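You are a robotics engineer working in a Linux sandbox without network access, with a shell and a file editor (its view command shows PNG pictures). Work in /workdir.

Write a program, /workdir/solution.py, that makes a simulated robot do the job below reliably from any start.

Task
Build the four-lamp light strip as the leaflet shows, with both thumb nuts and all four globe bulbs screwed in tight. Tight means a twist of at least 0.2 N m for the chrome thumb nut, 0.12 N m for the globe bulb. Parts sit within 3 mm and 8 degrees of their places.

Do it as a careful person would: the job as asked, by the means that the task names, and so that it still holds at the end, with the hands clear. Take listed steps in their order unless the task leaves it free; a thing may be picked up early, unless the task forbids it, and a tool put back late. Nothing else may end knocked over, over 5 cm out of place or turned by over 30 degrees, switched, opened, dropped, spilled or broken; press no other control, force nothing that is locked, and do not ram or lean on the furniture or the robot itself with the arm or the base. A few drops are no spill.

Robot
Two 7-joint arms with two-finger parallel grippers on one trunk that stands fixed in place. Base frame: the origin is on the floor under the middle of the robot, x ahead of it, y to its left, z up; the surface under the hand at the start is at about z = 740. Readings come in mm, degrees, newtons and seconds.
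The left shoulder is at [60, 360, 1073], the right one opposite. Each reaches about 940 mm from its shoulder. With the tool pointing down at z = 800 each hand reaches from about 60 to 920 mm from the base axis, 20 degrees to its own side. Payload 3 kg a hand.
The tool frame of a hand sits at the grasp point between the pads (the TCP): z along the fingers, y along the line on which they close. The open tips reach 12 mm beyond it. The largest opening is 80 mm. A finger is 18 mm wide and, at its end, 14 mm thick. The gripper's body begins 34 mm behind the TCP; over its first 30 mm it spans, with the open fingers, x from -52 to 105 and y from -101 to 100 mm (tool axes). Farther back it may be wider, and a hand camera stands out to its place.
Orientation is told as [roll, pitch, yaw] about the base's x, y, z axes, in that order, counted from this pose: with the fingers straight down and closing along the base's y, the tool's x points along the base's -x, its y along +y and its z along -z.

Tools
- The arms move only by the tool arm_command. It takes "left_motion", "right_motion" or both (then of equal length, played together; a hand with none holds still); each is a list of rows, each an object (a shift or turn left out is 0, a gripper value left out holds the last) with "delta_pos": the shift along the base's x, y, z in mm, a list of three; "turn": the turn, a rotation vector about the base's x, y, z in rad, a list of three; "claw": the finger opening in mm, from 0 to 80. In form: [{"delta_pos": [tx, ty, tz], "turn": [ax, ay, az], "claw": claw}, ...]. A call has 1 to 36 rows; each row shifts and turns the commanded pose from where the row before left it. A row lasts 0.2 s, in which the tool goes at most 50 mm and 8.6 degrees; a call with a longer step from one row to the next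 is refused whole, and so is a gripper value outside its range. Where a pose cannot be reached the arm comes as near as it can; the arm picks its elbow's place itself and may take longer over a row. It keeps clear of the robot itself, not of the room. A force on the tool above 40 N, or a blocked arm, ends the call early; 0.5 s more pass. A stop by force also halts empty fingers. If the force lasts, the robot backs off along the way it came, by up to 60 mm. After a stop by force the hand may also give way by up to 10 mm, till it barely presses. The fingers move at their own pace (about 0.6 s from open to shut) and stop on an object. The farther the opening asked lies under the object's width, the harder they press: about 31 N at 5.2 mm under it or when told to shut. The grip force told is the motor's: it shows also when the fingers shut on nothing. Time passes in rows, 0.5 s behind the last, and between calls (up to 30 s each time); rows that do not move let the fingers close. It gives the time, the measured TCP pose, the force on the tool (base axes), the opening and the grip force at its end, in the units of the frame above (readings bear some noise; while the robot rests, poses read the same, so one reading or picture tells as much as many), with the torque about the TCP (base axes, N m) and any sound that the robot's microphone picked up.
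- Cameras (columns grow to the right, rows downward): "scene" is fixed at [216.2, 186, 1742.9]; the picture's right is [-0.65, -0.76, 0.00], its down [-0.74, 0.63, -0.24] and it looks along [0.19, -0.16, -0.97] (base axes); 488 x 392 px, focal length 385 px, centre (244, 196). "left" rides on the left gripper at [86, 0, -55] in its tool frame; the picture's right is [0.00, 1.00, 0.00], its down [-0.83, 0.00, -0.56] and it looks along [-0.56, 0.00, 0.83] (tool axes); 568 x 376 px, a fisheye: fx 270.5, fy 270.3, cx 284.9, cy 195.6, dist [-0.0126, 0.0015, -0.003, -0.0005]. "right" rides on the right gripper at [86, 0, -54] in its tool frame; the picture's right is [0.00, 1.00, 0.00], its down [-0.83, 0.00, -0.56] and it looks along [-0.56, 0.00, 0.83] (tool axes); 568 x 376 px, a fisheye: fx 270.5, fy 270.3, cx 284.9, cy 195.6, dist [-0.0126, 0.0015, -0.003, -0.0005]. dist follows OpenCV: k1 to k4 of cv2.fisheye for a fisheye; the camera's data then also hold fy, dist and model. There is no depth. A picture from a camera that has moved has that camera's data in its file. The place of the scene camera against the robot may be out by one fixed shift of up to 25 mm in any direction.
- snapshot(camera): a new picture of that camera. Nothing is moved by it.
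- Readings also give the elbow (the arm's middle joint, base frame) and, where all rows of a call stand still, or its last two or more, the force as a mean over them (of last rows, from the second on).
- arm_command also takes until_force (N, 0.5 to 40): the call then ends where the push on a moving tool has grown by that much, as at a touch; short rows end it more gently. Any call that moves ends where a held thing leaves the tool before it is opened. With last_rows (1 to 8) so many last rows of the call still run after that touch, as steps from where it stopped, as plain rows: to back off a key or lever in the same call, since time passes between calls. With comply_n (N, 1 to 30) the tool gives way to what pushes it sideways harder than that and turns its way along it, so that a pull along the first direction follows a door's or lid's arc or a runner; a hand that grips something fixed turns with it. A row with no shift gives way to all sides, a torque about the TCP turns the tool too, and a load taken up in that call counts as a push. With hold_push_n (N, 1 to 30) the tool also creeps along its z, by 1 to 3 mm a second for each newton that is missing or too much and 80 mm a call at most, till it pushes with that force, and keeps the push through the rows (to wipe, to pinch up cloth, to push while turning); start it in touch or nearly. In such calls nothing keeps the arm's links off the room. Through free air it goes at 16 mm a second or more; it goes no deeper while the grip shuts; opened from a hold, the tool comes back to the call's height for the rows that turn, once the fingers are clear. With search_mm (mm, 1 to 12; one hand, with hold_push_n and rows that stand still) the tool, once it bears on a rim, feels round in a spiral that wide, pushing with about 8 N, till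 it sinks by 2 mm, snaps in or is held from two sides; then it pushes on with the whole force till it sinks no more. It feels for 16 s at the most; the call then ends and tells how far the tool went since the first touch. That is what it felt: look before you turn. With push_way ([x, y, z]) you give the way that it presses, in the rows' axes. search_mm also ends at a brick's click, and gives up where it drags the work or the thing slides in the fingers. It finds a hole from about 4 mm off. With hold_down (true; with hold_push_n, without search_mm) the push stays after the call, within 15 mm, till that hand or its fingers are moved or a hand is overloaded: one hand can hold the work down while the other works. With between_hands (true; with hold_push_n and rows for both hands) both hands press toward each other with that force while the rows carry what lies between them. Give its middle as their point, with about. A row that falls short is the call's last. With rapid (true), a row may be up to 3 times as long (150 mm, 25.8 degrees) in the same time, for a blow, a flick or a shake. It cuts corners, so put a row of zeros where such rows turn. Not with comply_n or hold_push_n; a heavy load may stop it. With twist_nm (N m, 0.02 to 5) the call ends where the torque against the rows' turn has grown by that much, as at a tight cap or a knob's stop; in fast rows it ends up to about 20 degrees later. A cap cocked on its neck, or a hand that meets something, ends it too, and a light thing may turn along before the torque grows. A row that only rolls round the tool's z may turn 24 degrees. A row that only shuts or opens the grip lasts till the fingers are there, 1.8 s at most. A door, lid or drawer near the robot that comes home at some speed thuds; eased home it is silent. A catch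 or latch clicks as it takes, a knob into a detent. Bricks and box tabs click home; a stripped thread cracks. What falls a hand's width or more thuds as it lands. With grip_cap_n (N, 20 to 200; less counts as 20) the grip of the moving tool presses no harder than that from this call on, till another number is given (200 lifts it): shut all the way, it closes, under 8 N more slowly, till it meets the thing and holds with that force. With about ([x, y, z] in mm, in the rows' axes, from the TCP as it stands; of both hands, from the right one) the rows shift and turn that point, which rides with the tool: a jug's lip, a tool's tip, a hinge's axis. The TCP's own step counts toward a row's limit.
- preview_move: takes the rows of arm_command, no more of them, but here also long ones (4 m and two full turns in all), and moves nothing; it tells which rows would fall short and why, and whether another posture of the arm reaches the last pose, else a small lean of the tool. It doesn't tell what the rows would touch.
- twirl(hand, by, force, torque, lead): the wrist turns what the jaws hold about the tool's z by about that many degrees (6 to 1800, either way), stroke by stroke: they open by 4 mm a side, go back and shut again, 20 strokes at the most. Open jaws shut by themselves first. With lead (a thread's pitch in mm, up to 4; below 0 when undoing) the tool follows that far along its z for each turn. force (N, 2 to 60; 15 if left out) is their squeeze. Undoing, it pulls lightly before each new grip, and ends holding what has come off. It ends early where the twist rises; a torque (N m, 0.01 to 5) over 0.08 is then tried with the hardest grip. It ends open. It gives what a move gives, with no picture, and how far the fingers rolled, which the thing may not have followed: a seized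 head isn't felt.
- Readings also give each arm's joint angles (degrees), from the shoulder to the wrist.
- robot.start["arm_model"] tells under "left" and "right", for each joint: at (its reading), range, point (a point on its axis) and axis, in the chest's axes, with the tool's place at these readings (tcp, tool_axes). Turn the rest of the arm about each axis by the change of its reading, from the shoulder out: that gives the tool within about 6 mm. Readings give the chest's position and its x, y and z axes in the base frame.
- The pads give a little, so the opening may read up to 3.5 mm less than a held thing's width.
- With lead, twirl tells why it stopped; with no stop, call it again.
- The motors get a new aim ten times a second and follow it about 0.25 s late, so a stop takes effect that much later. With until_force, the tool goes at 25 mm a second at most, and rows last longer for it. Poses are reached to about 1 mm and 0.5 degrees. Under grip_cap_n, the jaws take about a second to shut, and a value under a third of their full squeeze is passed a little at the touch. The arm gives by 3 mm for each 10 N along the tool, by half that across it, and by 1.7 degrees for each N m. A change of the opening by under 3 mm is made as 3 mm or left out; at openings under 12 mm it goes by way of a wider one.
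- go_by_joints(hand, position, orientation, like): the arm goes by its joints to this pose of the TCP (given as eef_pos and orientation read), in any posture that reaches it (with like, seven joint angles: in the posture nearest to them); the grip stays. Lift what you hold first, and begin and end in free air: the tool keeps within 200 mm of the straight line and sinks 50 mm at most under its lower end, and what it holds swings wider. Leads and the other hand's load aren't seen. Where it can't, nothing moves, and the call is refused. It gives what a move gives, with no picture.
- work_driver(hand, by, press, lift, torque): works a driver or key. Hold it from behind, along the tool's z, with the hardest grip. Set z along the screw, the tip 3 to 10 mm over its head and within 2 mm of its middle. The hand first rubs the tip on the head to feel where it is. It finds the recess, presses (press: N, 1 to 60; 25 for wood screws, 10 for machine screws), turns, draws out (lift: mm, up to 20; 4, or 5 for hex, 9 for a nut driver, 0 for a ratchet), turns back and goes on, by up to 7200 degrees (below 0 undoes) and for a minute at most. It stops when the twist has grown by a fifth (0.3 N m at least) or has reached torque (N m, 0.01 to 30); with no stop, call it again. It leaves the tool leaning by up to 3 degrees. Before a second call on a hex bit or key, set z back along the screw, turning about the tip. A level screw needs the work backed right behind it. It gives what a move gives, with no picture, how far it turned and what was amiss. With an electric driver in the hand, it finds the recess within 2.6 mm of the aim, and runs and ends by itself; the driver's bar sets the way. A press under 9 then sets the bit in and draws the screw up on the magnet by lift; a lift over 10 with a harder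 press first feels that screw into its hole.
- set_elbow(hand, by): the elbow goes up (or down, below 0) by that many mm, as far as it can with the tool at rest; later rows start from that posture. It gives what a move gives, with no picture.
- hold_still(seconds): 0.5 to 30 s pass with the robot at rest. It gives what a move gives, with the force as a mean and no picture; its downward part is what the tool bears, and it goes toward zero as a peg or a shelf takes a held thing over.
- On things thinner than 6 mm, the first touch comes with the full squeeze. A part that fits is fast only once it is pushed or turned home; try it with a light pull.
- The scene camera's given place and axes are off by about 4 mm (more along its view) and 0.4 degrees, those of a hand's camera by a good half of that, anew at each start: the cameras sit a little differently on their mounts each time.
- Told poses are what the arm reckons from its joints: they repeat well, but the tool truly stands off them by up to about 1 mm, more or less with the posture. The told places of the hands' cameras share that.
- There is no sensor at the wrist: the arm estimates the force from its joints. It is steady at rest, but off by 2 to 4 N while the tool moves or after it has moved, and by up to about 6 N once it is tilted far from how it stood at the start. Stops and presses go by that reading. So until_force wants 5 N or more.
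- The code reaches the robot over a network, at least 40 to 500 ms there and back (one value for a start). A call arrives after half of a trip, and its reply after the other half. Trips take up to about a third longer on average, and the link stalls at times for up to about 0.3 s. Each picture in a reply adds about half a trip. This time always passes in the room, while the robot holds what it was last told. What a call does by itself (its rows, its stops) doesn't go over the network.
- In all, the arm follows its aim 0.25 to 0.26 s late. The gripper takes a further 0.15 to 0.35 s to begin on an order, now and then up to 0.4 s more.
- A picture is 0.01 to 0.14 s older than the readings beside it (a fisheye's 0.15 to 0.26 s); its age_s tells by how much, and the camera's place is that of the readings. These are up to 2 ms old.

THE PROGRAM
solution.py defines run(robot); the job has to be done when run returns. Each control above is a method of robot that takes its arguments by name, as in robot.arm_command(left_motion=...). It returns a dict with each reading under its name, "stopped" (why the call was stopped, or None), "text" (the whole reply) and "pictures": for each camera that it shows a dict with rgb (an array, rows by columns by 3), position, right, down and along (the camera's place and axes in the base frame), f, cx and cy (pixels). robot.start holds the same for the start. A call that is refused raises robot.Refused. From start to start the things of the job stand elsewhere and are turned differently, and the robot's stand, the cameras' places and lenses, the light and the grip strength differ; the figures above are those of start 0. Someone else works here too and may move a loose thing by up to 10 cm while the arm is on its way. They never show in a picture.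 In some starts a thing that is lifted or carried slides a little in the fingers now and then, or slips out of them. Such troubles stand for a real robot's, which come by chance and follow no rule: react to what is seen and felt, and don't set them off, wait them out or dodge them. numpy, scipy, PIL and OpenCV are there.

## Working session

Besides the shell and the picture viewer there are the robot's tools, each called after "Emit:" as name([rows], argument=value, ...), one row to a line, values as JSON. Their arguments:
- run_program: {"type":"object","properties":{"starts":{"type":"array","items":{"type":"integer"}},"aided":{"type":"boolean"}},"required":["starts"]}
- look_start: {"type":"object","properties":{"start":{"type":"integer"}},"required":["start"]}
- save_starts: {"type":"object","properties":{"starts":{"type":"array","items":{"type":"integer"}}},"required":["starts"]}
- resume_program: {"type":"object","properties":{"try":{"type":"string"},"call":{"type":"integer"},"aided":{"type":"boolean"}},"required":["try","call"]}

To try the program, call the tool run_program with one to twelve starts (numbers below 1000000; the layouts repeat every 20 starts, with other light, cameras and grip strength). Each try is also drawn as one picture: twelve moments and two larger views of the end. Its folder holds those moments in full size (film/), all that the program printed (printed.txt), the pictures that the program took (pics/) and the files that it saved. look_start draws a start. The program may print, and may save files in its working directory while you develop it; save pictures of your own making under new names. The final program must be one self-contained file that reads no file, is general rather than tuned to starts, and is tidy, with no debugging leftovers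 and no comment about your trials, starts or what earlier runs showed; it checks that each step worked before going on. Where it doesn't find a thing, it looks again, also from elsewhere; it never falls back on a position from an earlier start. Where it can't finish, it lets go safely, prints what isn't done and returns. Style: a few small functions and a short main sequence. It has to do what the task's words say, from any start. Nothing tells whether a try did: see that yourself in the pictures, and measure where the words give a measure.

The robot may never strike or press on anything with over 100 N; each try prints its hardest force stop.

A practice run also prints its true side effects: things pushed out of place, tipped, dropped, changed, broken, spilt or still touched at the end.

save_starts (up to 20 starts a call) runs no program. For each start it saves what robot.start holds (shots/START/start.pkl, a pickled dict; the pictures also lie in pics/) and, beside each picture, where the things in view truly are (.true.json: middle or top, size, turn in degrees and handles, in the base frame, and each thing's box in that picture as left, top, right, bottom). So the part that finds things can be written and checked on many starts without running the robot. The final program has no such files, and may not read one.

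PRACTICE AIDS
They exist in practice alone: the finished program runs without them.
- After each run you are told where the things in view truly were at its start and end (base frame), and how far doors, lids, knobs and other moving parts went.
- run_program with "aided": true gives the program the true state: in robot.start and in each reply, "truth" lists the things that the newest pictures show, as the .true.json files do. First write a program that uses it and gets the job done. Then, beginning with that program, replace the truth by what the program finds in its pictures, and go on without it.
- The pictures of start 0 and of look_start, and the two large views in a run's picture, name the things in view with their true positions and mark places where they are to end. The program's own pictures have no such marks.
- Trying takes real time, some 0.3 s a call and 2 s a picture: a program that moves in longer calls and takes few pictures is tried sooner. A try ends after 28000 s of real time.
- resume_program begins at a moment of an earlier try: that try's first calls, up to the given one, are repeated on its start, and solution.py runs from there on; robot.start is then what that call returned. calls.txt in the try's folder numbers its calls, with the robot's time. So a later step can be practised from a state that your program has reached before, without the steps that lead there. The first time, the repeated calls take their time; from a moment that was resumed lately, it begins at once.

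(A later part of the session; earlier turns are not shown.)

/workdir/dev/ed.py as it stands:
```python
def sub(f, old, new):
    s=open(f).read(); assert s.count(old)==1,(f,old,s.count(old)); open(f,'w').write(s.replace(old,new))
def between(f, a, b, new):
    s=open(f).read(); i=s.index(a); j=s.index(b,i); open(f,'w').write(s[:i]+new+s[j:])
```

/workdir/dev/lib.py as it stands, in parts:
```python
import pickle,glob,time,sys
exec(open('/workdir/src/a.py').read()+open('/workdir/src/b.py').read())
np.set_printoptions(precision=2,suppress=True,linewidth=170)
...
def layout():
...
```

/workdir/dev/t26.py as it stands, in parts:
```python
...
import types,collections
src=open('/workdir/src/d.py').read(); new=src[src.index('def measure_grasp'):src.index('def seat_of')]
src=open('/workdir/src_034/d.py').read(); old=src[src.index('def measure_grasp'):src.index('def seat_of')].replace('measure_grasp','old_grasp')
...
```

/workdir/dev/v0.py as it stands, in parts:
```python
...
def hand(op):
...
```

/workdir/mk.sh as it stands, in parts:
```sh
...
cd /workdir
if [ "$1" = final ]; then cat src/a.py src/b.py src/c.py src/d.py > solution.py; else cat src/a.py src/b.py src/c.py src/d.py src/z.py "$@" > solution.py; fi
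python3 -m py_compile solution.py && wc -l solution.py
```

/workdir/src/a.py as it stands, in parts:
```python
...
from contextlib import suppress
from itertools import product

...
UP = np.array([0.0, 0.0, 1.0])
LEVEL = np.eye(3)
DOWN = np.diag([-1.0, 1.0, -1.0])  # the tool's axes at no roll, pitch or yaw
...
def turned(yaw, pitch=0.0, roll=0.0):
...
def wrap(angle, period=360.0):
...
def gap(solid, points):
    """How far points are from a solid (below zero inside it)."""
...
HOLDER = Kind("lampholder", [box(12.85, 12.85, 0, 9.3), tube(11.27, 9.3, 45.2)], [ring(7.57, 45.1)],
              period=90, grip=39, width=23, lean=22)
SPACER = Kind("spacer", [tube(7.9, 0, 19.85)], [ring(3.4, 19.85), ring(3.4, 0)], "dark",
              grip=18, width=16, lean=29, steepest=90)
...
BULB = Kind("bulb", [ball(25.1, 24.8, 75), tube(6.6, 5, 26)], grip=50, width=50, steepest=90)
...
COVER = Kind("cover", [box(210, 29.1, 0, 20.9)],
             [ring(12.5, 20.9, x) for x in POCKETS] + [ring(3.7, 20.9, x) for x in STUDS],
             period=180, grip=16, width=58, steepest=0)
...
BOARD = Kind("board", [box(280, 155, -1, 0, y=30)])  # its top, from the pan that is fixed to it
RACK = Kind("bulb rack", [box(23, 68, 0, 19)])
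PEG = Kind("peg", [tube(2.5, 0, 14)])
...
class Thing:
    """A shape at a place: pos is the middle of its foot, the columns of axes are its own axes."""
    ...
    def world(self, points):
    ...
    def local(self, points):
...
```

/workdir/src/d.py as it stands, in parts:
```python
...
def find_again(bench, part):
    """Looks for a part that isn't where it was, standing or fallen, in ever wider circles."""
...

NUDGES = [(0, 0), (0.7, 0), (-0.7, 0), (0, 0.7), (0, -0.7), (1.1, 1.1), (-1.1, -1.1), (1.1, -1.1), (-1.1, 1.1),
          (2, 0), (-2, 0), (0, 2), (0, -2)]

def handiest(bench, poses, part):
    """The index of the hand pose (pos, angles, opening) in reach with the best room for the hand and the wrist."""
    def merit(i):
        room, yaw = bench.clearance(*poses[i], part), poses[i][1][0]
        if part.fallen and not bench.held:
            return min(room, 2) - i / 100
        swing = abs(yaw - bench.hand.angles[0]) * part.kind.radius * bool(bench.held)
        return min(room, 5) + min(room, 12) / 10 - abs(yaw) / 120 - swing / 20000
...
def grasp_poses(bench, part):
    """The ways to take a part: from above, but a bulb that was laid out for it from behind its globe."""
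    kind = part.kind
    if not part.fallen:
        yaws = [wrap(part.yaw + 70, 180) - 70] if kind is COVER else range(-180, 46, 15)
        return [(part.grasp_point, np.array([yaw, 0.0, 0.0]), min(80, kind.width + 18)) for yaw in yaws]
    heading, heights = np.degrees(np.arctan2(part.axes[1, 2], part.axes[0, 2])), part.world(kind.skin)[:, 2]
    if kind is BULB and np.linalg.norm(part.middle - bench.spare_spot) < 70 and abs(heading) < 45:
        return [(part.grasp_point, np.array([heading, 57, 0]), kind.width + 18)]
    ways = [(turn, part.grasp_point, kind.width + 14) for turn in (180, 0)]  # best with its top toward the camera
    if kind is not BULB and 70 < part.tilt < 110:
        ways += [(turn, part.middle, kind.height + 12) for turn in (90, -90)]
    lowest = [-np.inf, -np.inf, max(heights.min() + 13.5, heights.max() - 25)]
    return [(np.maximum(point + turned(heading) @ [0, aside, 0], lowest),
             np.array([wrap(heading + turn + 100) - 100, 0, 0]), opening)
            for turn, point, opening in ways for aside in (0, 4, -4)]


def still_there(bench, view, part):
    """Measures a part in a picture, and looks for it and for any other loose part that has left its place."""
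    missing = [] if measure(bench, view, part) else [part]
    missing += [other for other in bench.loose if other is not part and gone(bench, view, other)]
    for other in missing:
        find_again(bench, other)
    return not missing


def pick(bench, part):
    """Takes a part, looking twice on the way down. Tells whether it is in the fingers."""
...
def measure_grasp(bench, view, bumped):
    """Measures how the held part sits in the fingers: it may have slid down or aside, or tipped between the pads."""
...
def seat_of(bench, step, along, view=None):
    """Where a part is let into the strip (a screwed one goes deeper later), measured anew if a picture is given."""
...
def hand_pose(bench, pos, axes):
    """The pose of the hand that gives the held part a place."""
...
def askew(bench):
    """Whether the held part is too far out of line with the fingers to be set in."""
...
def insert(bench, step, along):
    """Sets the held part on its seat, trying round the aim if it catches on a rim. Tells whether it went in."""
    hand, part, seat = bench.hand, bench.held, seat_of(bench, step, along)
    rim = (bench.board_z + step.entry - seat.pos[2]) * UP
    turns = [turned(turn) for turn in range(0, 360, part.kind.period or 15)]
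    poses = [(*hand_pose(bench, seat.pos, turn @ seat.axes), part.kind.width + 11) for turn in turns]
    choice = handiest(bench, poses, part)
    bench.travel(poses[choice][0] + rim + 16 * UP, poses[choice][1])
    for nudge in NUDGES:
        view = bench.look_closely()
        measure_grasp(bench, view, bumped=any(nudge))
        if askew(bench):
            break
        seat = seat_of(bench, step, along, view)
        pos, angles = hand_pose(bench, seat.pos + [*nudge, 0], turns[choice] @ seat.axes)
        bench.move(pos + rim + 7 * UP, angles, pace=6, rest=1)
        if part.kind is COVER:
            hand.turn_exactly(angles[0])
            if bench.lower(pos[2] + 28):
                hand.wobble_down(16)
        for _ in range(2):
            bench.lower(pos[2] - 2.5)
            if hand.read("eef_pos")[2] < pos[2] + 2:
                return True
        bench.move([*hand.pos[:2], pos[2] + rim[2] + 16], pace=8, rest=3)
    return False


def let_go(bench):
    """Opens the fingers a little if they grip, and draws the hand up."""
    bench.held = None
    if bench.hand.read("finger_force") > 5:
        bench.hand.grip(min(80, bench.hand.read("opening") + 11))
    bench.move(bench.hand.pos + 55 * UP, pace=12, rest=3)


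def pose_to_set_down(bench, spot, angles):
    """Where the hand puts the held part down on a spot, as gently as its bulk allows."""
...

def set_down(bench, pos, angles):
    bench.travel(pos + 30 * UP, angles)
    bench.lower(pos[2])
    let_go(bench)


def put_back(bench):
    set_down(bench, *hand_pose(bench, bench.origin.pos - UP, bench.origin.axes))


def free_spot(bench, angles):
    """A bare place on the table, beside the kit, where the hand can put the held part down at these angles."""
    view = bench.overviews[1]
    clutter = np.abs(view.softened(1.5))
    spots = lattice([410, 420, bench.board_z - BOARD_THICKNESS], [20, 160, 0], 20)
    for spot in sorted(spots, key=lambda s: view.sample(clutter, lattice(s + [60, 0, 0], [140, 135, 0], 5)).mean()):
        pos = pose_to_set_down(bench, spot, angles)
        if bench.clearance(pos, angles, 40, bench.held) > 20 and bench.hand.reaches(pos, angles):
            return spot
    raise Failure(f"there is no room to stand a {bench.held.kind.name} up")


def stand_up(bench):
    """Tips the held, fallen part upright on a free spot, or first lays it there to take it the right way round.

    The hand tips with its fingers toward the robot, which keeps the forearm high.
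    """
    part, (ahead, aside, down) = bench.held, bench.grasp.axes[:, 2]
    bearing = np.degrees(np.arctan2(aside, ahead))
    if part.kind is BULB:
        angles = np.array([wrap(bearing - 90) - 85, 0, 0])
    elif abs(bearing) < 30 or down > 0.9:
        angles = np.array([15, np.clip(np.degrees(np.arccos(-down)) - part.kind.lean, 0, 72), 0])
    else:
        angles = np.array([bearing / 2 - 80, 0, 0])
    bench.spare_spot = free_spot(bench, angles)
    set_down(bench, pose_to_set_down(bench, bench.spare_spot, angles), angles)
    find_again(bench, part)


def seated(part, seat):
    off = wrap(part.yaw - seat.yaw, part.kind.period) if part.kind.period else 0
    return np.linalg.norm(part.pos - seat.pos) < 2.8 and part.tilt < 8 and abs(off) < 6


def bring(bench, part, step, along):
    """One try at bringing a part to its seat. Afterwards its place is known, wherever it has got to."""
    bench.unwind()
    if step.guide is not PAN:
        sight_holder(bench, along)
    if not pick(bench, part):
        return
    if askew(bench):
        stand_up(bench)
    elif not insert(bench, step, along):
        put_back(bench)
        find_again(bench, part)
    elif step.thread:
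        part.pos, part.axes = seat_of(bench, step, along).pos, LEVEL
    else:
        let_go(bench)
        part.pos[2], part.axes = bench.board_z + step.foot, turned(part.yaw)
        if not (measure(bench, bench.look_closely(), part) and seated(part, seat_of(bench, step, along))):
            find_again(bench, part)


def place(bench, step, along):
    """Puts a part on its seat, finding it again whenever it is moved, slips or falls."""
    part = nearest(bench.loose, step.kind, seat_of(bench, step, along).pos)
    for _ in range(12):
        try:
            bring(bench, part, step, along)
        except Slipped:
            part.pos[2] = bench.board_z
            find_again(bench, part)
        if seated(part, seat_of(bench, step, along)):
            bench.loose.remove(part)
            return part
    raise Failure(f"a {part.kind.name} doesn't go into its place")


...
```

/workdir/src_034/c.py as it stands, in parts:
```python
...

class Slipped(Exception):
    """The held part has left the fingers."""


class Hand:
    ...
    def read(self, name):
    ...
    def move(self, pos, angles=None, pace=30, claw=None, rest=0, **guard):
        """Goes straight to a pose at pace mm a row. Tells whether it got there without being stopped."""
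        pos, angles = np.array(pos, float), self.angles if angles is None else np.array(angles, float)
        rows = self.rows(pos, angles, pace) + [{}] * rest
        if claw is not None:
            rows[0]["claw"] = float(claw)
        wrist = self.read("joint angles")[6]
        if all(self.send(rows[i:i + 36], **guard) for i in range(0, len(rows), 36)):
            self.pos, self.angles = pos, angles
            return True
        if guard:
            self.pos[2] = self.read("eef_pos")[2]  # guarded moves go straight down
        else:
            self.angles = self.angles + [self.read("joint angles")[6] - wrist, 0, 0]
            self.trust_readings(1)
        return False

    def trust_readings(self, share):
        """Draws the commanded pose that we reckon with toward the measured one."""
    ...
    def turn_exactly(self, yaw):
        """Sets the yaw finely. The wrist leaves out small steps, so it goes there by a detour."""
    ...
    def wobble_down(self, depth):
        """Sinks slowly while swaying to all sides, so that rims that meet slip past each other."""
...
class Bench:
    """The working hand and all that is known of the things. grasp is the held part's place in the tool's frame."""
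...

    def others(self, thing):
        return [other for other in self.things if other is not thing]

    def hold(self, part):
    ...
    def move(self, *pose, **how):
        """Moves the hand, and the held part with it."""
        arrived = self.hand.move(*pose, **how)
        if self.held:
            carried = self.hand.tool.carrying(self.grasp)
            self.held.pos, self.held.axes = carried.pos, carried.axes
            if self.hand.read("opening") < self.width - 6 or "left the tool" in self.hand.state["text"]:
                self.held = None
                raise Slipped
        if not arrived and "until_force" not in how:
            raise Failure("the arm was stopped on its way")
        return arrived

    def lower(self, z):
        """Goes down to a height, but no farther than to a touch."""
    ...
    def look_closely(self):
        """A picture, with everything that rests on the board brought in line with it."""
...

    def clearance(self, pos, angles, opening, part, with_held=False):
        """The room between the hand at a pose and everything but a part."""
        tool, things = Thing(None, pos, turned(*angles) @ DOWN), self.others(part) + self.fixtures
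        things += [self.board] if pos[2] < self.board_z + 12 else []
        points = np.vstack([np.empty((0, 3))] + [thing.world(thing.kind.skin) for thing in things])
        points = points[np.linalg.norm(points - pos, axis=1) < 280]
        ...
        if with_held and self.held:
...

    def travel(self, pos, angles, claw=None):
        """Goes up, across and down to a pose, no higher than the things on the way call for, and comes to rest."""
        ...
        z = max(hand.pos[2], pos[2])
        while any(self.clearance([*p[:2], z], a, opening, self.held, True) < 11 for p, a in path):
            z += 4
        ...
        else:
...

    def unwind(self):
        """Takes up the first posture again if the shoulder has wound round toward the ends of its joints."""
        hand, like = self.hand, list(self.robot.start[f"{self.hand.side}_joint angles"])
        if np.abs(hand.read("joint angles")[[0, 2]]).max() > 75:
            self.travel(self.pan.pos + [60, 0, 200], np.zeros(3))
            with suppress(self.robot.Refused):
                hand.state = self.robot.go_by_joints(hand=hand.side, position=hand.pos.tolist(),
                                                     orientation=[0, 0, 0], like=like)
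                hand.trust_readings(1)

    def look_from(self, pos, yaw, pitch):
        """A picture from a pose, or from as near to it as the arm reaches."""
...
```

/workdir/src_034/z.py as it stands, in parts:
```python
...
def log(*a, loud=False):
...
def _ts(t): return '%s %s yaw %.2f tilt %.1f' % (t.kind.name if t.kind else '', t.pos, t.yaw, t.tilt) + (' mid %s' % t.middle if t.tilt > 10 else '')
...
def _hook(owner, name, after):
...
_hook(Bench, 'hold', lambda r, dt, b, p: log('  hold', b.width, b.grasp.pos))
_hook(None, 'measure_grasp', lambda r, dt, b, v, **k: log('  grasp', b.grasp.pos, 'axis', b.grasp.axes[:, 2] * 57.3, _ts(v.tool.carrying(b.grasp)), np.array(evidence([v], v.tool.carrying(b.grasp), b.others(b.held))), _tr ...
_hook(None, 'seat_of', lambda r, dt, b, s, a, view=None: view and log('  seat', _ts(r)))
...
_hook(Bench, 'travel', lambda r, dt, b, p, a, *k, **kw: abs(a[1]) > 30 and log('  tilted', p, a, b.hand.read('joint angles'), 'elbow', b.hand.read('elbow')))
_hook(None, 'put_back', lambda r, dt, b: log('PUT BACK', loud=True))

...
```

```bash
cd /workdir && grep -h '  joints' runs/035_start{24,37}/log.txt | sed 's/.*\[//; s/\].*//' | awk '{printf "%d,%d,%d,%d | ", $1,$2,$3,$4}'; echo; cat > /tmp/e4.py <<'E'
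exec(open('/workdir/dev/ed.py').read())
# --- c.py
sub('src/c.py','''class Slipped(Exception):
    """The held part has left the fingers."""
''','''ELBOW_IN = [0, 15, 38, 124, -12, 44, 30]  # joint angles from which the hand also gets close to the shoulder


class Slipped(Exception):
    """The held part, which is the argument, has left the fingers."""
''')
sub('src/c.py','''            self.pos, self.angles = pos, angles
            return True
''','''            self.pos, self.angles = pos, angles
            if np.linalg.norm(self.read("eef_pos") - pos) > 6:  # the arm fell short, unreported
                self.trust_readings(1)
            return True
''')
sub('src/c.py','''                self.held = None
                raise Slipped
''','''                part, self.held = self.held, None
                part.pos[2] = self.board_z
                raise Slipped(part)
''')
sub('src/c.py','''    def others(self, thing):
        return [other for other in self.things if other is not thing]
''','''    def others(self, *things):
        return [other for other in self.things if other not in things]
''')
sub('src/c.py','''    def clearance(self, pos, angles, opening, part, with_held=False):
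        """The room between the hand at a pose and everything but a part."""
        tool, things = Thing(None, pos, turned(*angles) @ DOWN), self.others(part) + self.fixtures
''','''    def clearance(self, pos, angles, opening, *parts, with_held=False):
        """The room between the hand at a pose and everything but some parts."""
        tool, things = Thing(None, pos, turned(*angles) @ DOWN), self.others(*parts) + self.fixtures
''')
sub('src/c.py','self.held, True) < 11','self.held, with_held=True) < 11')
between('src/c.py','    def unwind','    def look_from','''    def unwind(self):
        """Swings the elbow back if it has wound outward, or round toward the ends of the shoulder's joints."""
        hand, (first, _, third, *_) = self.hand, self.hand.read("joint angles")
        if abs(first) > 75 or not 10 < third < 75:
            self.travel(self.pan.pos + [60, 0, 200], np.zeros(3))
            with suppress(self.robot.Refused):
                hand.state = self.robot.go_by_joints(hand=hand.side, position=hand.pos.tolist(),
                                                     orientation=[0, 0, 0], like=ELBOW_IN)
                hand.trust_readings(1)

''')
# --- d.py
sub('src/d.py','''NUDGES = [(0, 0), (0.7, 0), (-0.7, 0), (0, 0.7), (0, -0.7), (1.1, 1.1), (-1.1, -1.1), (1.1, -1.1), (-1.1, 1.1),
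          (2, 0), (-2, 0), (0, 2), (0, -2)]''','''NUDGES = [(0, 0), (0, 0), (0.7, 0), (-0.7, 0), (0, 0.7), (0, -0.7), (1.1, 1.1), (-1.1, -1.1), (1.1, -1.1),
          (-1.1, 1.1), (2, 0), (-2, 0), (0, 2), (0, -2)]''')
sub('src/d.py','''    ways = [(turn, part.grasp_point, kind.width + 14) for turn in (180, 0)]  # best with its top toward the camera
    if kind is not BULB and 70 < part.tilt < 110:
''','''    ways = [(turn, part.grasp_point, kind.width + 14) for turn in (180, 0)]  # best with its top toward the camera
    if kind is not BULB and 70 < part.tilt < 110:
        ways += [(turn, point, kind.width + 14) for point in (part.middle, part.pos) for turn in (180, 0)]
''')
sub('src/d.py','''def still_there(''','''def first_to_take(bench, part):
    """The part itself if the fingers have room round it, or else the loose neighbour that is in their way."""
    poses, small = grasp_poses(bench, part), [other for other in bench.loose if other.kind is not COVER]
    for other in [part] + sorted(small, key=lambda thing: np.linalg.norm(thing.middle - part.middle))[:5]:
        if any(bench.clearance(*pose, part, other) > 0.5 for pose in poses):
            return other
    return part


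def still_there(''')
between('src/d.py','    rim = (bench.board_z','def let_go','''    hover = (bench.board_z + step.entry - seat.pos[2] + (40 if part.kind is BULB else 16)) * UP
    turns = [turned(turn) for turn in range(0, 360, part.kind.period or 15)]
    poses = [(*hand_pose(bench, seat.pos, turn @ seat.axes), part.kind.width + 11) for turn in turns]
    choice = handiest(bench, poses, part)
    bench.travel(poses[choice][0] + hover, poses[choice][1])
    for bumps, nudge in enumerate(NUDGES):
        view = bench.look_closely()
        measure_grasp(bench, view, bumps > 0)
        if askew(bench):
            break
        seat = seat_of(bench, step, along, view)
        pos, angles = hand_pose(bench, seat.pos + [*nudge, 0], turns[choice] @ seat.axes)
        bench.move(pos + hover, angles, pace=6, rest=1)
        if part.kind is COVER:
            hand.turn_exactly(angles[0])
            if bench.lower(pos[2] + 28):
                hand.wobble_down(16)
        for _ in range(2):
            bench.lower(pos[2] - 2.5)
            if hand.read("eef_pos")[2] < pos[2] + 2:
                return True
        bench.move([*hand.pos[:2], pos[2] + hover[2]], pace=8, rest=3)
    return False


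''')
between('src/d.py','def set_down(','def free_spot','')
between('src/d.py','def stand_up','def seated','''def angles_to_set_down(bench):
    """The hand's angles that tip a fallen part upright, or else lay it out to be taken the right way round.

    The hand tips with its fingers toward the robot, which keeps the forearm high.
    """
    kind, (ahead, aside, down) = bench.held.kind, bench.grasp.axes[:, 2]
    bearing, held_at = np.degrees(np.arctan2(aside, ahead)), bench.grasp.local(np.zeros(3))[2]
    if kind is BULB:
        return np.array([wrap(bearing - 90) - 85, 0, 0] if askew(bench) else [0, 57, 0.0])
    if (abs(bearing) < 30 and held_at > kind.grip - 4) or down > 0.9:
        return np.array([15, np.clip(np.degrees(np.arccos(-down)) - kind.lean, 0, 72), 0])
    return np.array([bearing / 2 - 80, 0, 0])


def set_aside(bench):
    """Puts the held part down to be taken anew: the cover where it lay, any other on a free spot."""
    part = bench.held
    if part.kind is COVER:
        pos, angles = hand_pose(bench, bench.origin.pos - UP, bench.origin.axes)
    else:
        angles = angles_to_set_down(bench)
        bench.spare_spot = free_spot(bench, angles)
        pos = pose_to_set_down(bench, bench.spare_spot, angles)
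    bench.travel(pos + 30 * UP, angles)
    bench.lower(pos[2])
    let_go(bench)
    find_again(bench, part)


''')
sub('src/d.py','there is no room to stand a {bench.held.kind.name} up','there is no room to put a {bench.held.kind.name} down')
sub('src/d.py','''    if not pick(bench, part):
        return
    if askew(bench):
        stand_up(bench)
    elif not insert(bench, step, along):
        put_back(bench)
        find_again(bench, part)
    elif''','''    if not pick(bench, first_to_take(bench, part)):
        return
    if bench.held is not part or askew(bench) or not insert(bench, step, along):
        set_aside(bench)
    elif''')
sub('src/d.py','''        except Slipped:
            part.pos[2] = bench.board_z
            find_again(bench, part)
''','''        except Slipped as slip:
            find_again(bench, *slip.args)
''')
sub('src/d.py','''            put_back(bench)
        let_go(bench)
''','''            set_aside(bench)
        let_go(bench)
''')
sub('src/z.py',"_hook(None, 'put_back', lambda r, dt, b: log('PUT BACK', loud=True))","_hook(None, 'set_aside', lambda r, dt, b: log('SET ASIDE', loud=True))\n_hook(None, 'first_to_take', lambda r, dt, b, p: r is not p and log('IN THE WAY', _ts(r), loud=True))")
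sub('src/z.py',"lambda r, dt, b, v, **k: log('  grasp'","lambda r, dt, b, v, *k: log('  grasp'")
E
python3 /tmp/e4.py; cat dev/e_drop.py dev/c_drop.py dev/e_restore.py; grep -n "others(" src/*.py | wc -l
```

```text
-8,15,44,131 | 14,24,24,124 | 1,16,27,137 | 7,42,44,106 | -26,13,43,145 | -1,42,47,114 | -31,26,51,139 | -21,37,55,128 | 5,34,39,115 | -25,18,47,141 | 26,22,12,124 | 17,14,12,137 | 26,33,22,108 | -9,-3,40,154 | -17,10,34,146 | 0,23,40,124 | -11,12,41,137 | 17,32,33,107 | -14,17,49,131 | 12,25,27,125 | -1,17,31,137 | 5,43,46,106 | -31,13,47,146 | -2,43,48,113 | -33,27,53,139 | -23,38,56,128 | 5,34,39,116 | -25,18,48,141 | 27,21,12,125 | 15,14,14,138 | 34,31,13,109 | 1,8,17,146 | 2,22,38,125 | -10,12,40,137 | 17,32,32,108 | 
_insert = insert; _dropped = set(); _rng = np.random.default_rng(SEED) if 'SEED' in globals() else None
def insert(bench, step, along):
    global _rng
    h = bench.hand
    if _rng is None: _rng = np.random.default_rng(int(bench.robot.start['left_eef_pos'][0] * 10))
    key = (step.kind.name, along)
    if key not in _dropped and step.kind in DROP and along in DROP[step.kind]:
        _dropped.add(key)
        seat = seat_of(bench, step, along).pos
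        share = _rng.choice(SHARES); tilt = 0 if step.kind is COVER else _rng.choice(TILTS)
        pos = h.pos + _rng.choice(HEIGHTS) * UP; bench.move(pos, pace=10)
        pos = pos + share * np.r_[(seat - pos)[:2], 0]
        bench.move(pos, h.angles + [0, tilt, 0], pace=20)
        h.grip(min(80, h.read('opening') + 25)); bench.held = None
        bench.move(h.pos + 10 * UP, h.angles * [1, 0, 0])
        log('DROPPED', key, 'share', share, 'tilt', tilt)
        raise Slipped
    return _insert(bench, step, along)
_hook(None, 'stand_up', lambda r, dt, b: log('  stood'))
_hook(None, 'free_spot', lambda r, dt, b, a: log('  spot', r, a))
_hook(None, 'handiest', lambda r, dt, b, P, p: log('  handiest', r, P[r], '%.1f' % b.clearance(*P[r], p)))
def run(robot):
    bench = Bench(robot)
    Hand(robot, "right").move([320, -580, TABLE_Z + 340])
    survey(bench)
    for step in STEPS:
        if STEPS.index(step) > max(i for i, s in enumerate(STEPS) if s.kind in DROP): break
        for along in step.places:
            try:
                part = place(bench, step, along)
                if step.kind is BULB: screw_in(bench, part, step.thread)
            except Failure as e:
                log('FAILED', e, loud=True); clear_away(bench); return
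            if step.kind is NUT: let_go(bench)
    clear_away(bench)
DROP = {BULB: POCKETS}; TILTS = [15]; SHARES = [0.05]; HEIGHTS = [40]; RESTORE = ('/workdir/tmp/st', 99); LOST = True; SCREW = True; PLACES = POCKETS[2:]
def restore(robot, rundir, n):
    K = {k.name: k for k in globals().values() if isinstance(k, Kind)}
    b = Bench(robot); d = pickle.load(open(f'{rundir}/v{n:03d}.pkl', 'rb'))
    b.mount.pos, b.mount.axes = d['mount']
    b.things = [Thing(K[k], p, a) for k, p, a in d['things']]; b.pan = b.things[0]; b.board_z = b.pan.pos[2]
    b.loose = [t for t in b.things[1:] if abs(b.pan.local(t.pos)[1]) > 5]
    first = [Thing(K[k], p, a) for k, p, a in pickle.load(open(f'{rundir}/v008.pkl', 'rb'))['things']]
    side = b.pan.local(nearest(first, NUT, b.pan.pos).pos)[1]
    b.board = Thing(BOARD, b.pan.pos, turned(b.pan.yaw + 180 * (side < 0)))
    b.fixtures = [Thing(PEG, s.pos) for s in first if s.kind is SPACER]
    b.fixtures += [Thing(RACK, (u.pos + nearest([o for o in first if o is not u], BULB, u.pos).pos) / 2, b.pan.axes) for u in first if u.kind is BULB]
    for i in range(3):
        p = pickle.load(open(f'{rundir}/v{i:03d}.pkl', 'rb')); st = p['state']
        b.overviews.append(View(p, Thing(None, st['left_eef_pos'], turned(*st['left_orientation'][::-1]) @ DOWN), st['left_opening'], b.mount))
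    b.hand.angles[0] = wrap(b.hand.angles[0] + 70) - 70
    return b
def run(robot):
    bench = restore(robot, *RESTORE)
    Hand(robot, "right").move([320, -580, TABLE_Z + 340])
    step = STEPS[-1]
    try:
        if LOST:
            _dropped.add(('bulb', PLACES[0]))
            part = nearest(bench.loose, BULB, bench.hand.pos); part.pos[:2] = bench.hand.pos[:2]; find_again(bench, part)
        for along in PLACES:
            part = place(bench, step, along)
            if SCREW: screw_in(bench, part, step.thread)
            else: let_go(bench)
    except Failure as e:
        log('FAILED', e, loud=True)
    clear_away(bench)
12
```

```bash
cd /workdir && sed -i 's/not 10 < third < 75/not 5 < third < 75/' src/c.py && sed -i "s/raise Slipped$/raise Slipped(_p)/; s/    h = bench.hand$/    h = bench.hand; _p = bench.held/; /'stand_up'/d" dev/e_drop.py && cat > dev/t28.py <<'E'
exec(open('/workdir/dev/lib.py').read()); exec(open('/workdir/src/c.py').read()); exec(open('/workdir/src/d.py').read())
import collections
b=Bench.__new__(Bench); T=layout(); b.pan=T[-1]; b.things=T; b.loose=T[:-1]; b.board_z=752; b.held=None; b.spare_spot=np.full(3,np.inf)
b.board=Thing(BOARD,b.pan.pos,turned(90)); b.fixtures=[Thing(PEG,s.pos) for s in T if s.kind is SPACER]+[Thing(RACK,(377,y,752),turned(90)) for y in(295,-195)]
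for t in b.loose: print(t.kind.name,t.pos,'%.1f'%max(b.clearance(*p,t) for p in grasp_poses(b,t)),first_to_take(b,t) is t)
rng=np.random.default_rng(1)
for kind,z in ((HOLDER,12.85),(SPACER,7.9)):
    part=[t for t in T if t.kind is kind][2 if kind is HOLDER else 0]; home=part.pos; C=collections.Counter(); n=0
    pts=np.vstack([o.world(o.kind.skin) for o in b.others(part)+b.fixtures])
    while n<60:
        part.axes=turned(rng.uniform(0,360),90); part.pos=np.array([rng.uniform(320,460),rng.uniform(-150,250),752+z])-kind.height/2*part.axes[:,2]
        g=min(gap(s,part.local(pts)).min() for s in kind.solids)
        if not 0<g<4: continue
        n+=1; poses=grasp_poses(b,part); rooms=np.array([b.clearance(*p,part) for p in poses]); old=np.r_[rooms[:6],rooms[-6:]].max()
        f=first_to_take(b,part)
        C['old ok']+=old>0.5; C['new ok']+=rooms.max()>0.5; C['moved']+=f is not part; C['stuck']+=rooms.max()<=0.5 and f is part
        if rooms.max()<=0.5 and f is part: print(part.middle,part.yaw,rooms.max())
    print(kind.name,C); part.pos,part.axes=home,LEVEL
E
python3 dev/t28.py
```

```text
lampholder [333. 220. 752.] 13.9 True
lampholder [333. 155. 752.] 20.9 True
lampholder [333. -55. 752.] 20.9 True
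lampholder [ 333. -120.  752.] 14.3 True
spacer [333.  85. 752.] 14.0 True
spacer [333.  15. 752.] 14.1 True
thumb nut [397.  85. 752.] 9.5 True
thumb nut [397.  15. 752.] 12.1 True
sleeve [397. 222. 752.] -4.2 False
sleeve [397. 155. 752.] 8.8 True
sleeve [397. -55. 752.] 14.1 True
sleeve [ 397. -122.  752.] 0.0 False
bulb [335. 295. 752.] 19.1 True
bulb [ 335. -195.  752.] 19.1 True
bulb [419. 295. 752.] 20.3 True
bulb [ 419. -195.  752.] 19.0 True
cover [573.  50. 752.] 9.7 True
[443.97 114.14 764.85] -63.43494882292201 -1.8999999999999773
[433.74 241.8  764.85] -18.43494882292201 -3.0847092577439668
[ 441.53 -130.21  764.85] -104.03624346792648 -2.111823245641176
[375.12 -95.12 764.85] 33.690067525979785 -5.760533219916464
[422.49 182.17 764.85] -2.3859440303888126 -1.8999999999999773
[358.07 244.67 764.85] -33.690067525979785 -14.969412223553263
[430.74 249.42 764.85] -175.78789233420443 -8.344121924376033
[361.24 232.83 764.85] 90.0 -6.212499999999977
[423.83 238.49 764.85] -71.56505117707799 -6.326499739480866
lampholder Counter({'new ok': np.int64(34), 'old ok': np.int64(28), 'moved': 17, 'stuck': np.int64(9)})
[ 385.52 -149.1   759.9 ] 71.56505117707799 -4.6631907728705
[ 356.71 -145.13  759.9 ] 108.43494882292201 -5.513894681559918
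[ 447.49 -121.07  759.9 ] -71.56505117707799 -1.8999999920999926
[450.28 161.49 759.9 ] -160.01689347810003 -1.8999999920999926
[ 331.65 -144.26  759.9 ] 158.91624541761936 -12.41005488871137
[352.89 240.38 759.9 ] 108.43494882292201 -6.383558949970499
[378.11 247.5  759.9 ] -7.125016348901798 -6.823301604877258
[448.29  80.74 759.9 ] -145.1755108430432 -1.8999999920999926
[ 448.11 -146.91  759.9 ] 165.52970589993413 -6.370114526567043
[449.88 -85.51 759.9 ] -135.0 -1.3516187792714263
[ 452.46 -115.67  759.9 ] 63.43494882292201 -1.8999999920999944
[355.77 202.97 759.9 ] -143.9726266148964 -3.247650861589669
[448.05 146.35 759.9 ] 71.56505117707799 -1.8999999920999926
[447.08 120.12 759.9 ] -150.2551187030578 -0.7999999920999681
spacer Counter({'new ok': np.int64(31), 'old ok': np.int64(24), 'moved': 15, 'stuck': np.int64(14)})
```

```bash
cd /workdir && cat > /tmp/e5.py <<'E'
exec(open('/workdir/dev/ed.py').read())
sub('src/a.py','from itertools import product','from itertools import combinations, product')
between('src/d.py','def first_to_take','def still_there','''def first_to_take(bench, part):
    """The part itself if the fingers have room round it, or else a loose neighbour that is in their way."""
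    poses, small = grasp_poses(bench, part), [other for other in bench.loose if other.kind is not COVER]
    near = sorted(set(small) - {part}, key=lambda other: np.linalg.norm(other.middle - part.middle))[:4]
    for moved in [(part,), *combinations(near, 1), *combinations(near, 2)]:
        if any(bench.clearance(*pose, part, *moved) > 0.5 for pose in poses):
            return moved[0]
    return part


''')
sub('src/d.py','''    return [(np.maximum(point + turned(heading) @ [0, aside, 0], lowest),
             np.array([wrap(heading + turn + 100) - 100, 0, 0]), opening)
            for turn, point, opening in ways for aside in (0, 4, -4)]''','''    return [(np.maximum(point, lowest) + turned(heading) @ [0, aside, lift],
             np.array([wrap(heading + turn + 100) - 100, 0, 0]), opening)
            for lift in (0, 3) for turn, point, opening in ways for aside in (0, 4, -4)]''')
sub('src/d.py','return min(room, 2) - i / 100','return min(room, 2) - i / 50')
E
python3 /tmp/e5.py; sed -i 's/^for t in b.loose: print.*/T2=b.things; b.things=[t for t in T if t.kind not in (HOLDER,SPACER,NUT)]\nfor t in b.things:\n    if t.kind is SLEEVE: print(t.kind.name,t.pos,"%.1f"%max(b.clearance(*p,t) for p in grasp_poses(b,t)))\nb.things=T2/' dev/t28.py; time python3 dev/t28.py
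```

```text
sleeve [397. 222. 752.] -3.8
sleeve [397. 155. 752.] 21.4
sleeve [397. -55. 752.] 23.1
sleeve [ 397. -122.  752.] 6.7
[358.07 244.67 764.85] -33.690067525979785 -13.793345549042796
lampholder Counter({'new ok': np.int64(43), 'old ok': np.int64(35), 'moved': 16, 'stuck': np.int64(1)})
[352.89 240.38 759.9 ] 108.43494882292201 -4.172344160475973
[355.77 202.97 759.9 ] -143.9726266148964 -3.205561144092279
spacer Counter({'new ok': np.int64(39), 'old ok': np.int64(29), 'moved': 19, 'stuck': np.int64(2)})
real	1m44.172s
user	1m42.284s
sys	0m1.693s
```

```bash
cd /workdir && cat mk.sh && wc -l src/*.py && cat src/a.py
```

```text
#!/bin/bash
# mk.sh [extra files]: development build;  mk.sh final: the program alone
cd /workdir
if [ "$1" = final ]; then cat src/a.py src/b.py src/c.py src/d.py > solution.py; else cat src/a.py src/b.py src/c.py src/d.py src/z.py "$@" > solution.py; fi
python3 -m py_compile solution.py && wc -l solution.py
  225 src/a.py
  254 src/b.py
  201 src/c.py
  422 src/d.py
   61 src/z.py
 1163 total
"""Builds the four-lamp light strip with the left arm and its hand camera.

Every part is a few simple solids whose outlines are matched to the edges in the pictures. That finds the
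parts, calibrates the camera, and measures how a part sits in the fingers. Units: mm, degrees, base frame.
"""
from collections import namedtuple
from contextlib import suppress
from itertools import combinations, product

import cv2
import numpy as np
from scipy.linalg import block_diag
from scipy.spatial.transform import Rotation

UP = np.array([0.0, 0.0, 1.0])
LEVEL = np.eye(3)
DOWN = np.diag([-1.0, 1.0, -1.0])  # the tool's axes at no roll, pitch or yaw
TABLE_Z = 740.0
BOARD_THICKNESS = 12.0
POCKETS = (-52.5, 52.5, -157.5, 157.5)  # along the strip, from its middle
STUDS = (-105.0, 105.0)


class Failure(Exception):
    """A step that can't be finished."""


# ---------------------------------------------------------------- shapes

Solid = namedtuple("Solid", "centre half round")  # round: how many of its axes are round
ANGLES = np.linspace(0, 2 * np.pi, 49)
CIRCLE = np.c_[np.cos(ANGLES), np.sin(ANGLES), 0 * ANGLES]
SQUARE = np.array([[1, 1, 0], [-1, 1, 0], [-1, -1, 0], [1, -1, 0], [1, 1, 0.0]])


def box(half_x, half_y, low, high, x=0.0, y=0.0):
    return Solid(np.array([x, y, (low + high) / 2]), np.array([half_x, half_y, (high - low) / 2]), 0)


def tube(radius, low, high, x=0.0):
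    return box(radius, radius, low, high, x)._replace(round=2)


def ball(radius, low, high):
    return box(radius, radius, low, high)._replace(round=3)


def ring(radius, z, x=0.0):
    return CIRCLE * radius + [x, 0, z]


def turned(yaw, pitch=0.0, roll=0.0):
    return Rotation.from_euler("xyz", [roll, pitch, yaw], degrees=True).as_matrix()


def wrap(angle, period=360.0):
    return (angle + period / 2) % period - period / 2


def skin(solid, spacing=5.0):
    """Points all over the surface of a solid."""
    grid = np.array(list(product(*[np.linspace(-1, 1, 2 + int(2 * h / spacing)) for h in solid.half])))
    grid = grid[np.abs(grid).max(1) == 1]
    part = grid[:, :solid.round]
    part *= (np.abs(part).max(1, initial=0) / (np.linalg.norm(part, axis=1) + 1e-9))[:, None]
    return grid * solid.half + solid.centre


def gap(solid, points):
    """How far points are from a solid (below zero inside it)."""
    k, offset = solid.round, np.abs(points - solid.centre)
    out = offset[:, k:] - solid.half[k:]
    if k:
        out = np.c_[out, (np.linalg.norm(offset[:, :k] / solid.half[:k], axis=1) - 1) * solid.half[:k].min()]
    return np.linalg.norm(np.maximum(out, 0), axis=1) + np.minimum(out.max(1), 0)


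def hides(solid, points, eye, grown):
    """Which points a solid hides from the eye."""
    k, half = solid.round, solid.half + grown
    start, way = (points - solid.centre) / half, (eye - points) / half + 1e-12
    a, b = (-1 - start[:, k:]) / way[:, k:], (1 - start[:, k:]) / way[:, k:]
    enter, leave = np.minimum(a, b).max(1, initial=0), np.maximum(a, b).min(1, initial=1)
    if k:
        start, way = start[:, :k], way[:, :k]
        a, b = (way * way).sum(1), (start * way).sum(1)
        root = np.sqrt(np.maximum(b * b - a * ((start * start).sum(1) - 1), 0))
        enter, leave = np.maximum(enter, (-b - root) / a), np.minimum(leave, (root - b) / a)
    return enter < leave


def contours(solid, eye):
    """The lines that a solid can show to the eye."""
    eye = (eye - solid.centre) / solid.half
    if solid.round == 3:
        far = max(np.linalg.norm(eye), 1.01)
        facing = turned(*np.degrees([np.arctan2(eye[1], eye[0]), np.arccos(eye[2] / far)]))
        lines = [ring(np.sqrt(1 - far ** -2), 1 / far) @ facing.T]
    else:
        rim, corners = SQUARE, SQUARE[:4]
        if solid.round:
            graze = np.arctan2(eye[1], eye[0]) + np.array([1, -1]) * np.arccos(1 / max(np.hypot(*eye[:2]), 1))
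            rim, corners = CIRCLE, np.c_[np.cos(graze), np.sin(graze), 0 * graze]
        lines = [rim + UP, rim - UP] + [np.array([c - UP, c + UP]) for c in corners]
    return [line * solid.half + solid.centre for line in lines]


def beads(lines, spacing):
    """Evenly spaced points along lines, and the lines' directions there."""
    starts, ways = np.vstack([line[:-1] for line in lines]), np.vstack([np.diff(line, axis=0) for line in lines])
    lengths = np.linalg.norm(ways, axis=1)
    ends = np.cumsum(lengths)
    along = np.arange(spacing / 2, ends[-1], spacing)
    i = np.searchsorted(ends, along)
    ways = ways[i] / lengths[i, None]
    return starts[i] + ways * (along - ends[i] + lengths[i])[:, None], ways


class Kind:
    """A shape standing on its foot, and how it is gripped.

    period: the turn after which it looks the same (0 if round); grip: height of the grasp point; width: size
    between the pads; lean: how far from upright it may be let go and still come to stand; steepest: the
    greatest tilt in which it is looked for (90 if both its ends are alike).
    """

    def __init__(self, name, solids, marks=(), tint="pale", period=0, grip=0, width=0, lean=0, steepest=180):
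        self.name, self.solids, self.marks, self.tint = name, solids, list(marks), tint
        self.period, self.grip, self.width, self.lean, self.steepest = period, grip, width, lean, steepest
        self.skin = np.vstack([skin(solid) for solid in solids])
        self.height = self.skin[:, 2].max()
        self.radius = np.hypot(*self.skin[:, :2].T).max()
        self.core = 0.8 * self.skin[::len(self.skin) // 12] + 0.2 * self.skin.mean(0)


HOLDER = Kind("lampholder", [box(12.85, 12.85, 0, 9.3), tube(11.27, 9.3, 45.2)], [ring(7.57, 45.1)],
              period=90, grip=39, width=23, lean=22)
SPACER = Kind("spacer", [tube(7.9, 0, 19.85)], [ring(3.4, 19.85), ring(3.4, 0)], "dark",
              grip=18, width=16, lean=29, steepest=90)
NUT = Kind("thumb nut", [tube(12, 0, 13.2), ball(10.3, 7, 18.5)], [ring(3.4, 0)], grip=15, width=25, lean=35)
SLEEVE = Kind("sleeve", [tube(17, 0, 23.3)], [ring(12.33, 23.3), ring(12.33, 0)], "brass",
              grip=20, width=34, lean=35, steepest=90)
BULB = Kind("bulb", [ball(25.1, 24.8, 75), tube(6.6, 5, 26)], grip=50, width=50, steepest=90)
NECK = np.array([(z, max(6.6, 0.7 * z - 5)) for z in range(4, 32, 2)])  # a bulb's height and radius below its globe
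COVER = Kind("cover", [box(210, 29.1, 0, 20.9)],
             [ring(12.5, 20.9, x) for x in POCKETS] + [ring(3.7, 20.9, x) for x in STUDS],
             period=180, grip=16, width=58, steepest=0)
WALLS = [wall for x in POCKETS for side in (15.1, -15.1)
         for wall in (box(1.3, 16.4, 3.4, 11, x + side), box(16.4, 1.3, 3.4, 11, x, side))]
PAN = Kind("back pan", [box(205, 24.8, 0, 3.4), *WALLS] + [tube(2.85, 3.4, 39.8, x) for x in STUDS], period=180)
BARREL = Kind("lampholder's barrel", HOLDER.solids[1:])
GLOBE = Kind("bulb's globe", BULB.solids[:1])
CAP = Kind("bulb's cap", [tube(6.6, -45, -30)])  # from the middle of the globe
SOCKET = Kind("lampholder's socket", [tube(11.27, 44.9, 45.2)], HOLDER.marks)
BOARD = Kind("board", [box(280, 155, -1, 0, y=30)])  # its top, from the pan that is fixed to it
RACK = Kind("bulb rack", [box(23, 68, 0, 19)])
PEG = Kind("peg", [tube(2.5, 0, 14)])
KIT = {PAN: 1, COVER: 1, BULB: 4, SLEEVE: 4, HOLDER: 4, SPACER: 2, NUT: 2}

# The leaflet's steps. foot: the part's final height over the board; entry: the height that it must clear;
# guide: what shows where its seat is; thread: how deep it is screwed in, the pitch, and the twist in N m.
Thread = namedtuple("Thread", "depth lead torque")
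Step = namedtuple("Step", "kind places foot entry guide thread")
STEPS = [Step(HOLDER, POCKETS, 4, 11, PAN, None),
         Step(SPACER, STUDS, 4, 40, PAN, None),
         Step(COVER, (0.0,), 6, 50, PAN, None),
         Step(NUT, STUDS, 27, 40, PAN, Thread(6, 1.0, 0.22)),
         Step(SLEEVE, POCKETS, 27, 50, BARREL, None),
         Step(BULB, POCKETS, 31, 50, SOCKET, Thread(8, 2.8, 0.22))]


def hand_solids(opening):
    """The gripper in its tool frame: body and fingers, then the camera's stalk, the box behind and the wrist."""
    y = opening / 2
    fingers = [solid for side in (1, -1) for solid in (
        box(9, 8, -9, 12, 0, side * (y + 7.5)), box(10, 11, -21, -9, 0, side * (y + 15)),
        box(11, 13, -34, -21, 0, side * (y + 21)))]
    return [box(23, 101, -150, -34), *fingers,
            box(53, 21, -100, -34, 53), box(26, 45, -150, -52, -26), tube(55, -260, -150)]


class Thing:
    """A shape at a place: pos is the middle of its foot, the columns of axes are its own axes."""

    def __init__(self, kind, pos, axes=LEVEL):
        self.kind, self.pos, self.axes = kind, np.array(pos, float), axes

    def world(self, points):
        return np.asarray(points) @ self.axes.T + self.pos

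    def local(self, points):
        return (points - self.pos) @ self.axes

    def carrying(self, other):
        """Where another thing is, if its place is told in this one's frame."""
        return Thing(other.kind, self.world(other.pos), self.axes @ other.axes)

    def seeing(self, other):
        """Another thing's place in this one's frame."""
        return Thing(other.kind, self.local(other.pos), self.axes.T @ other.axes)

    def shift(self, twist):
        self.pos, self.axes = self.pos + twist[:3], Rotation.from_rotvec(twist[3:]).as_matrix() @ self.axes

    @property
    def yaw(self):
        return np.degrees(np.arctan2(self.axes[1, 0], self.axes[0, 0]))

    @property
    def tilt(self):
        return np.degrees(np.arccos(np.clip(self.axes[2, 2], -1, 1)))

    @property
    def fallen(self):
        return bool(self.tilt > 10)

    @property
    def middle(self):
        return self.world(self.kind.height / 2 * UP)

    @property
    def grasp_point(self):
        return self.world(self.kind.grip * UP)
```

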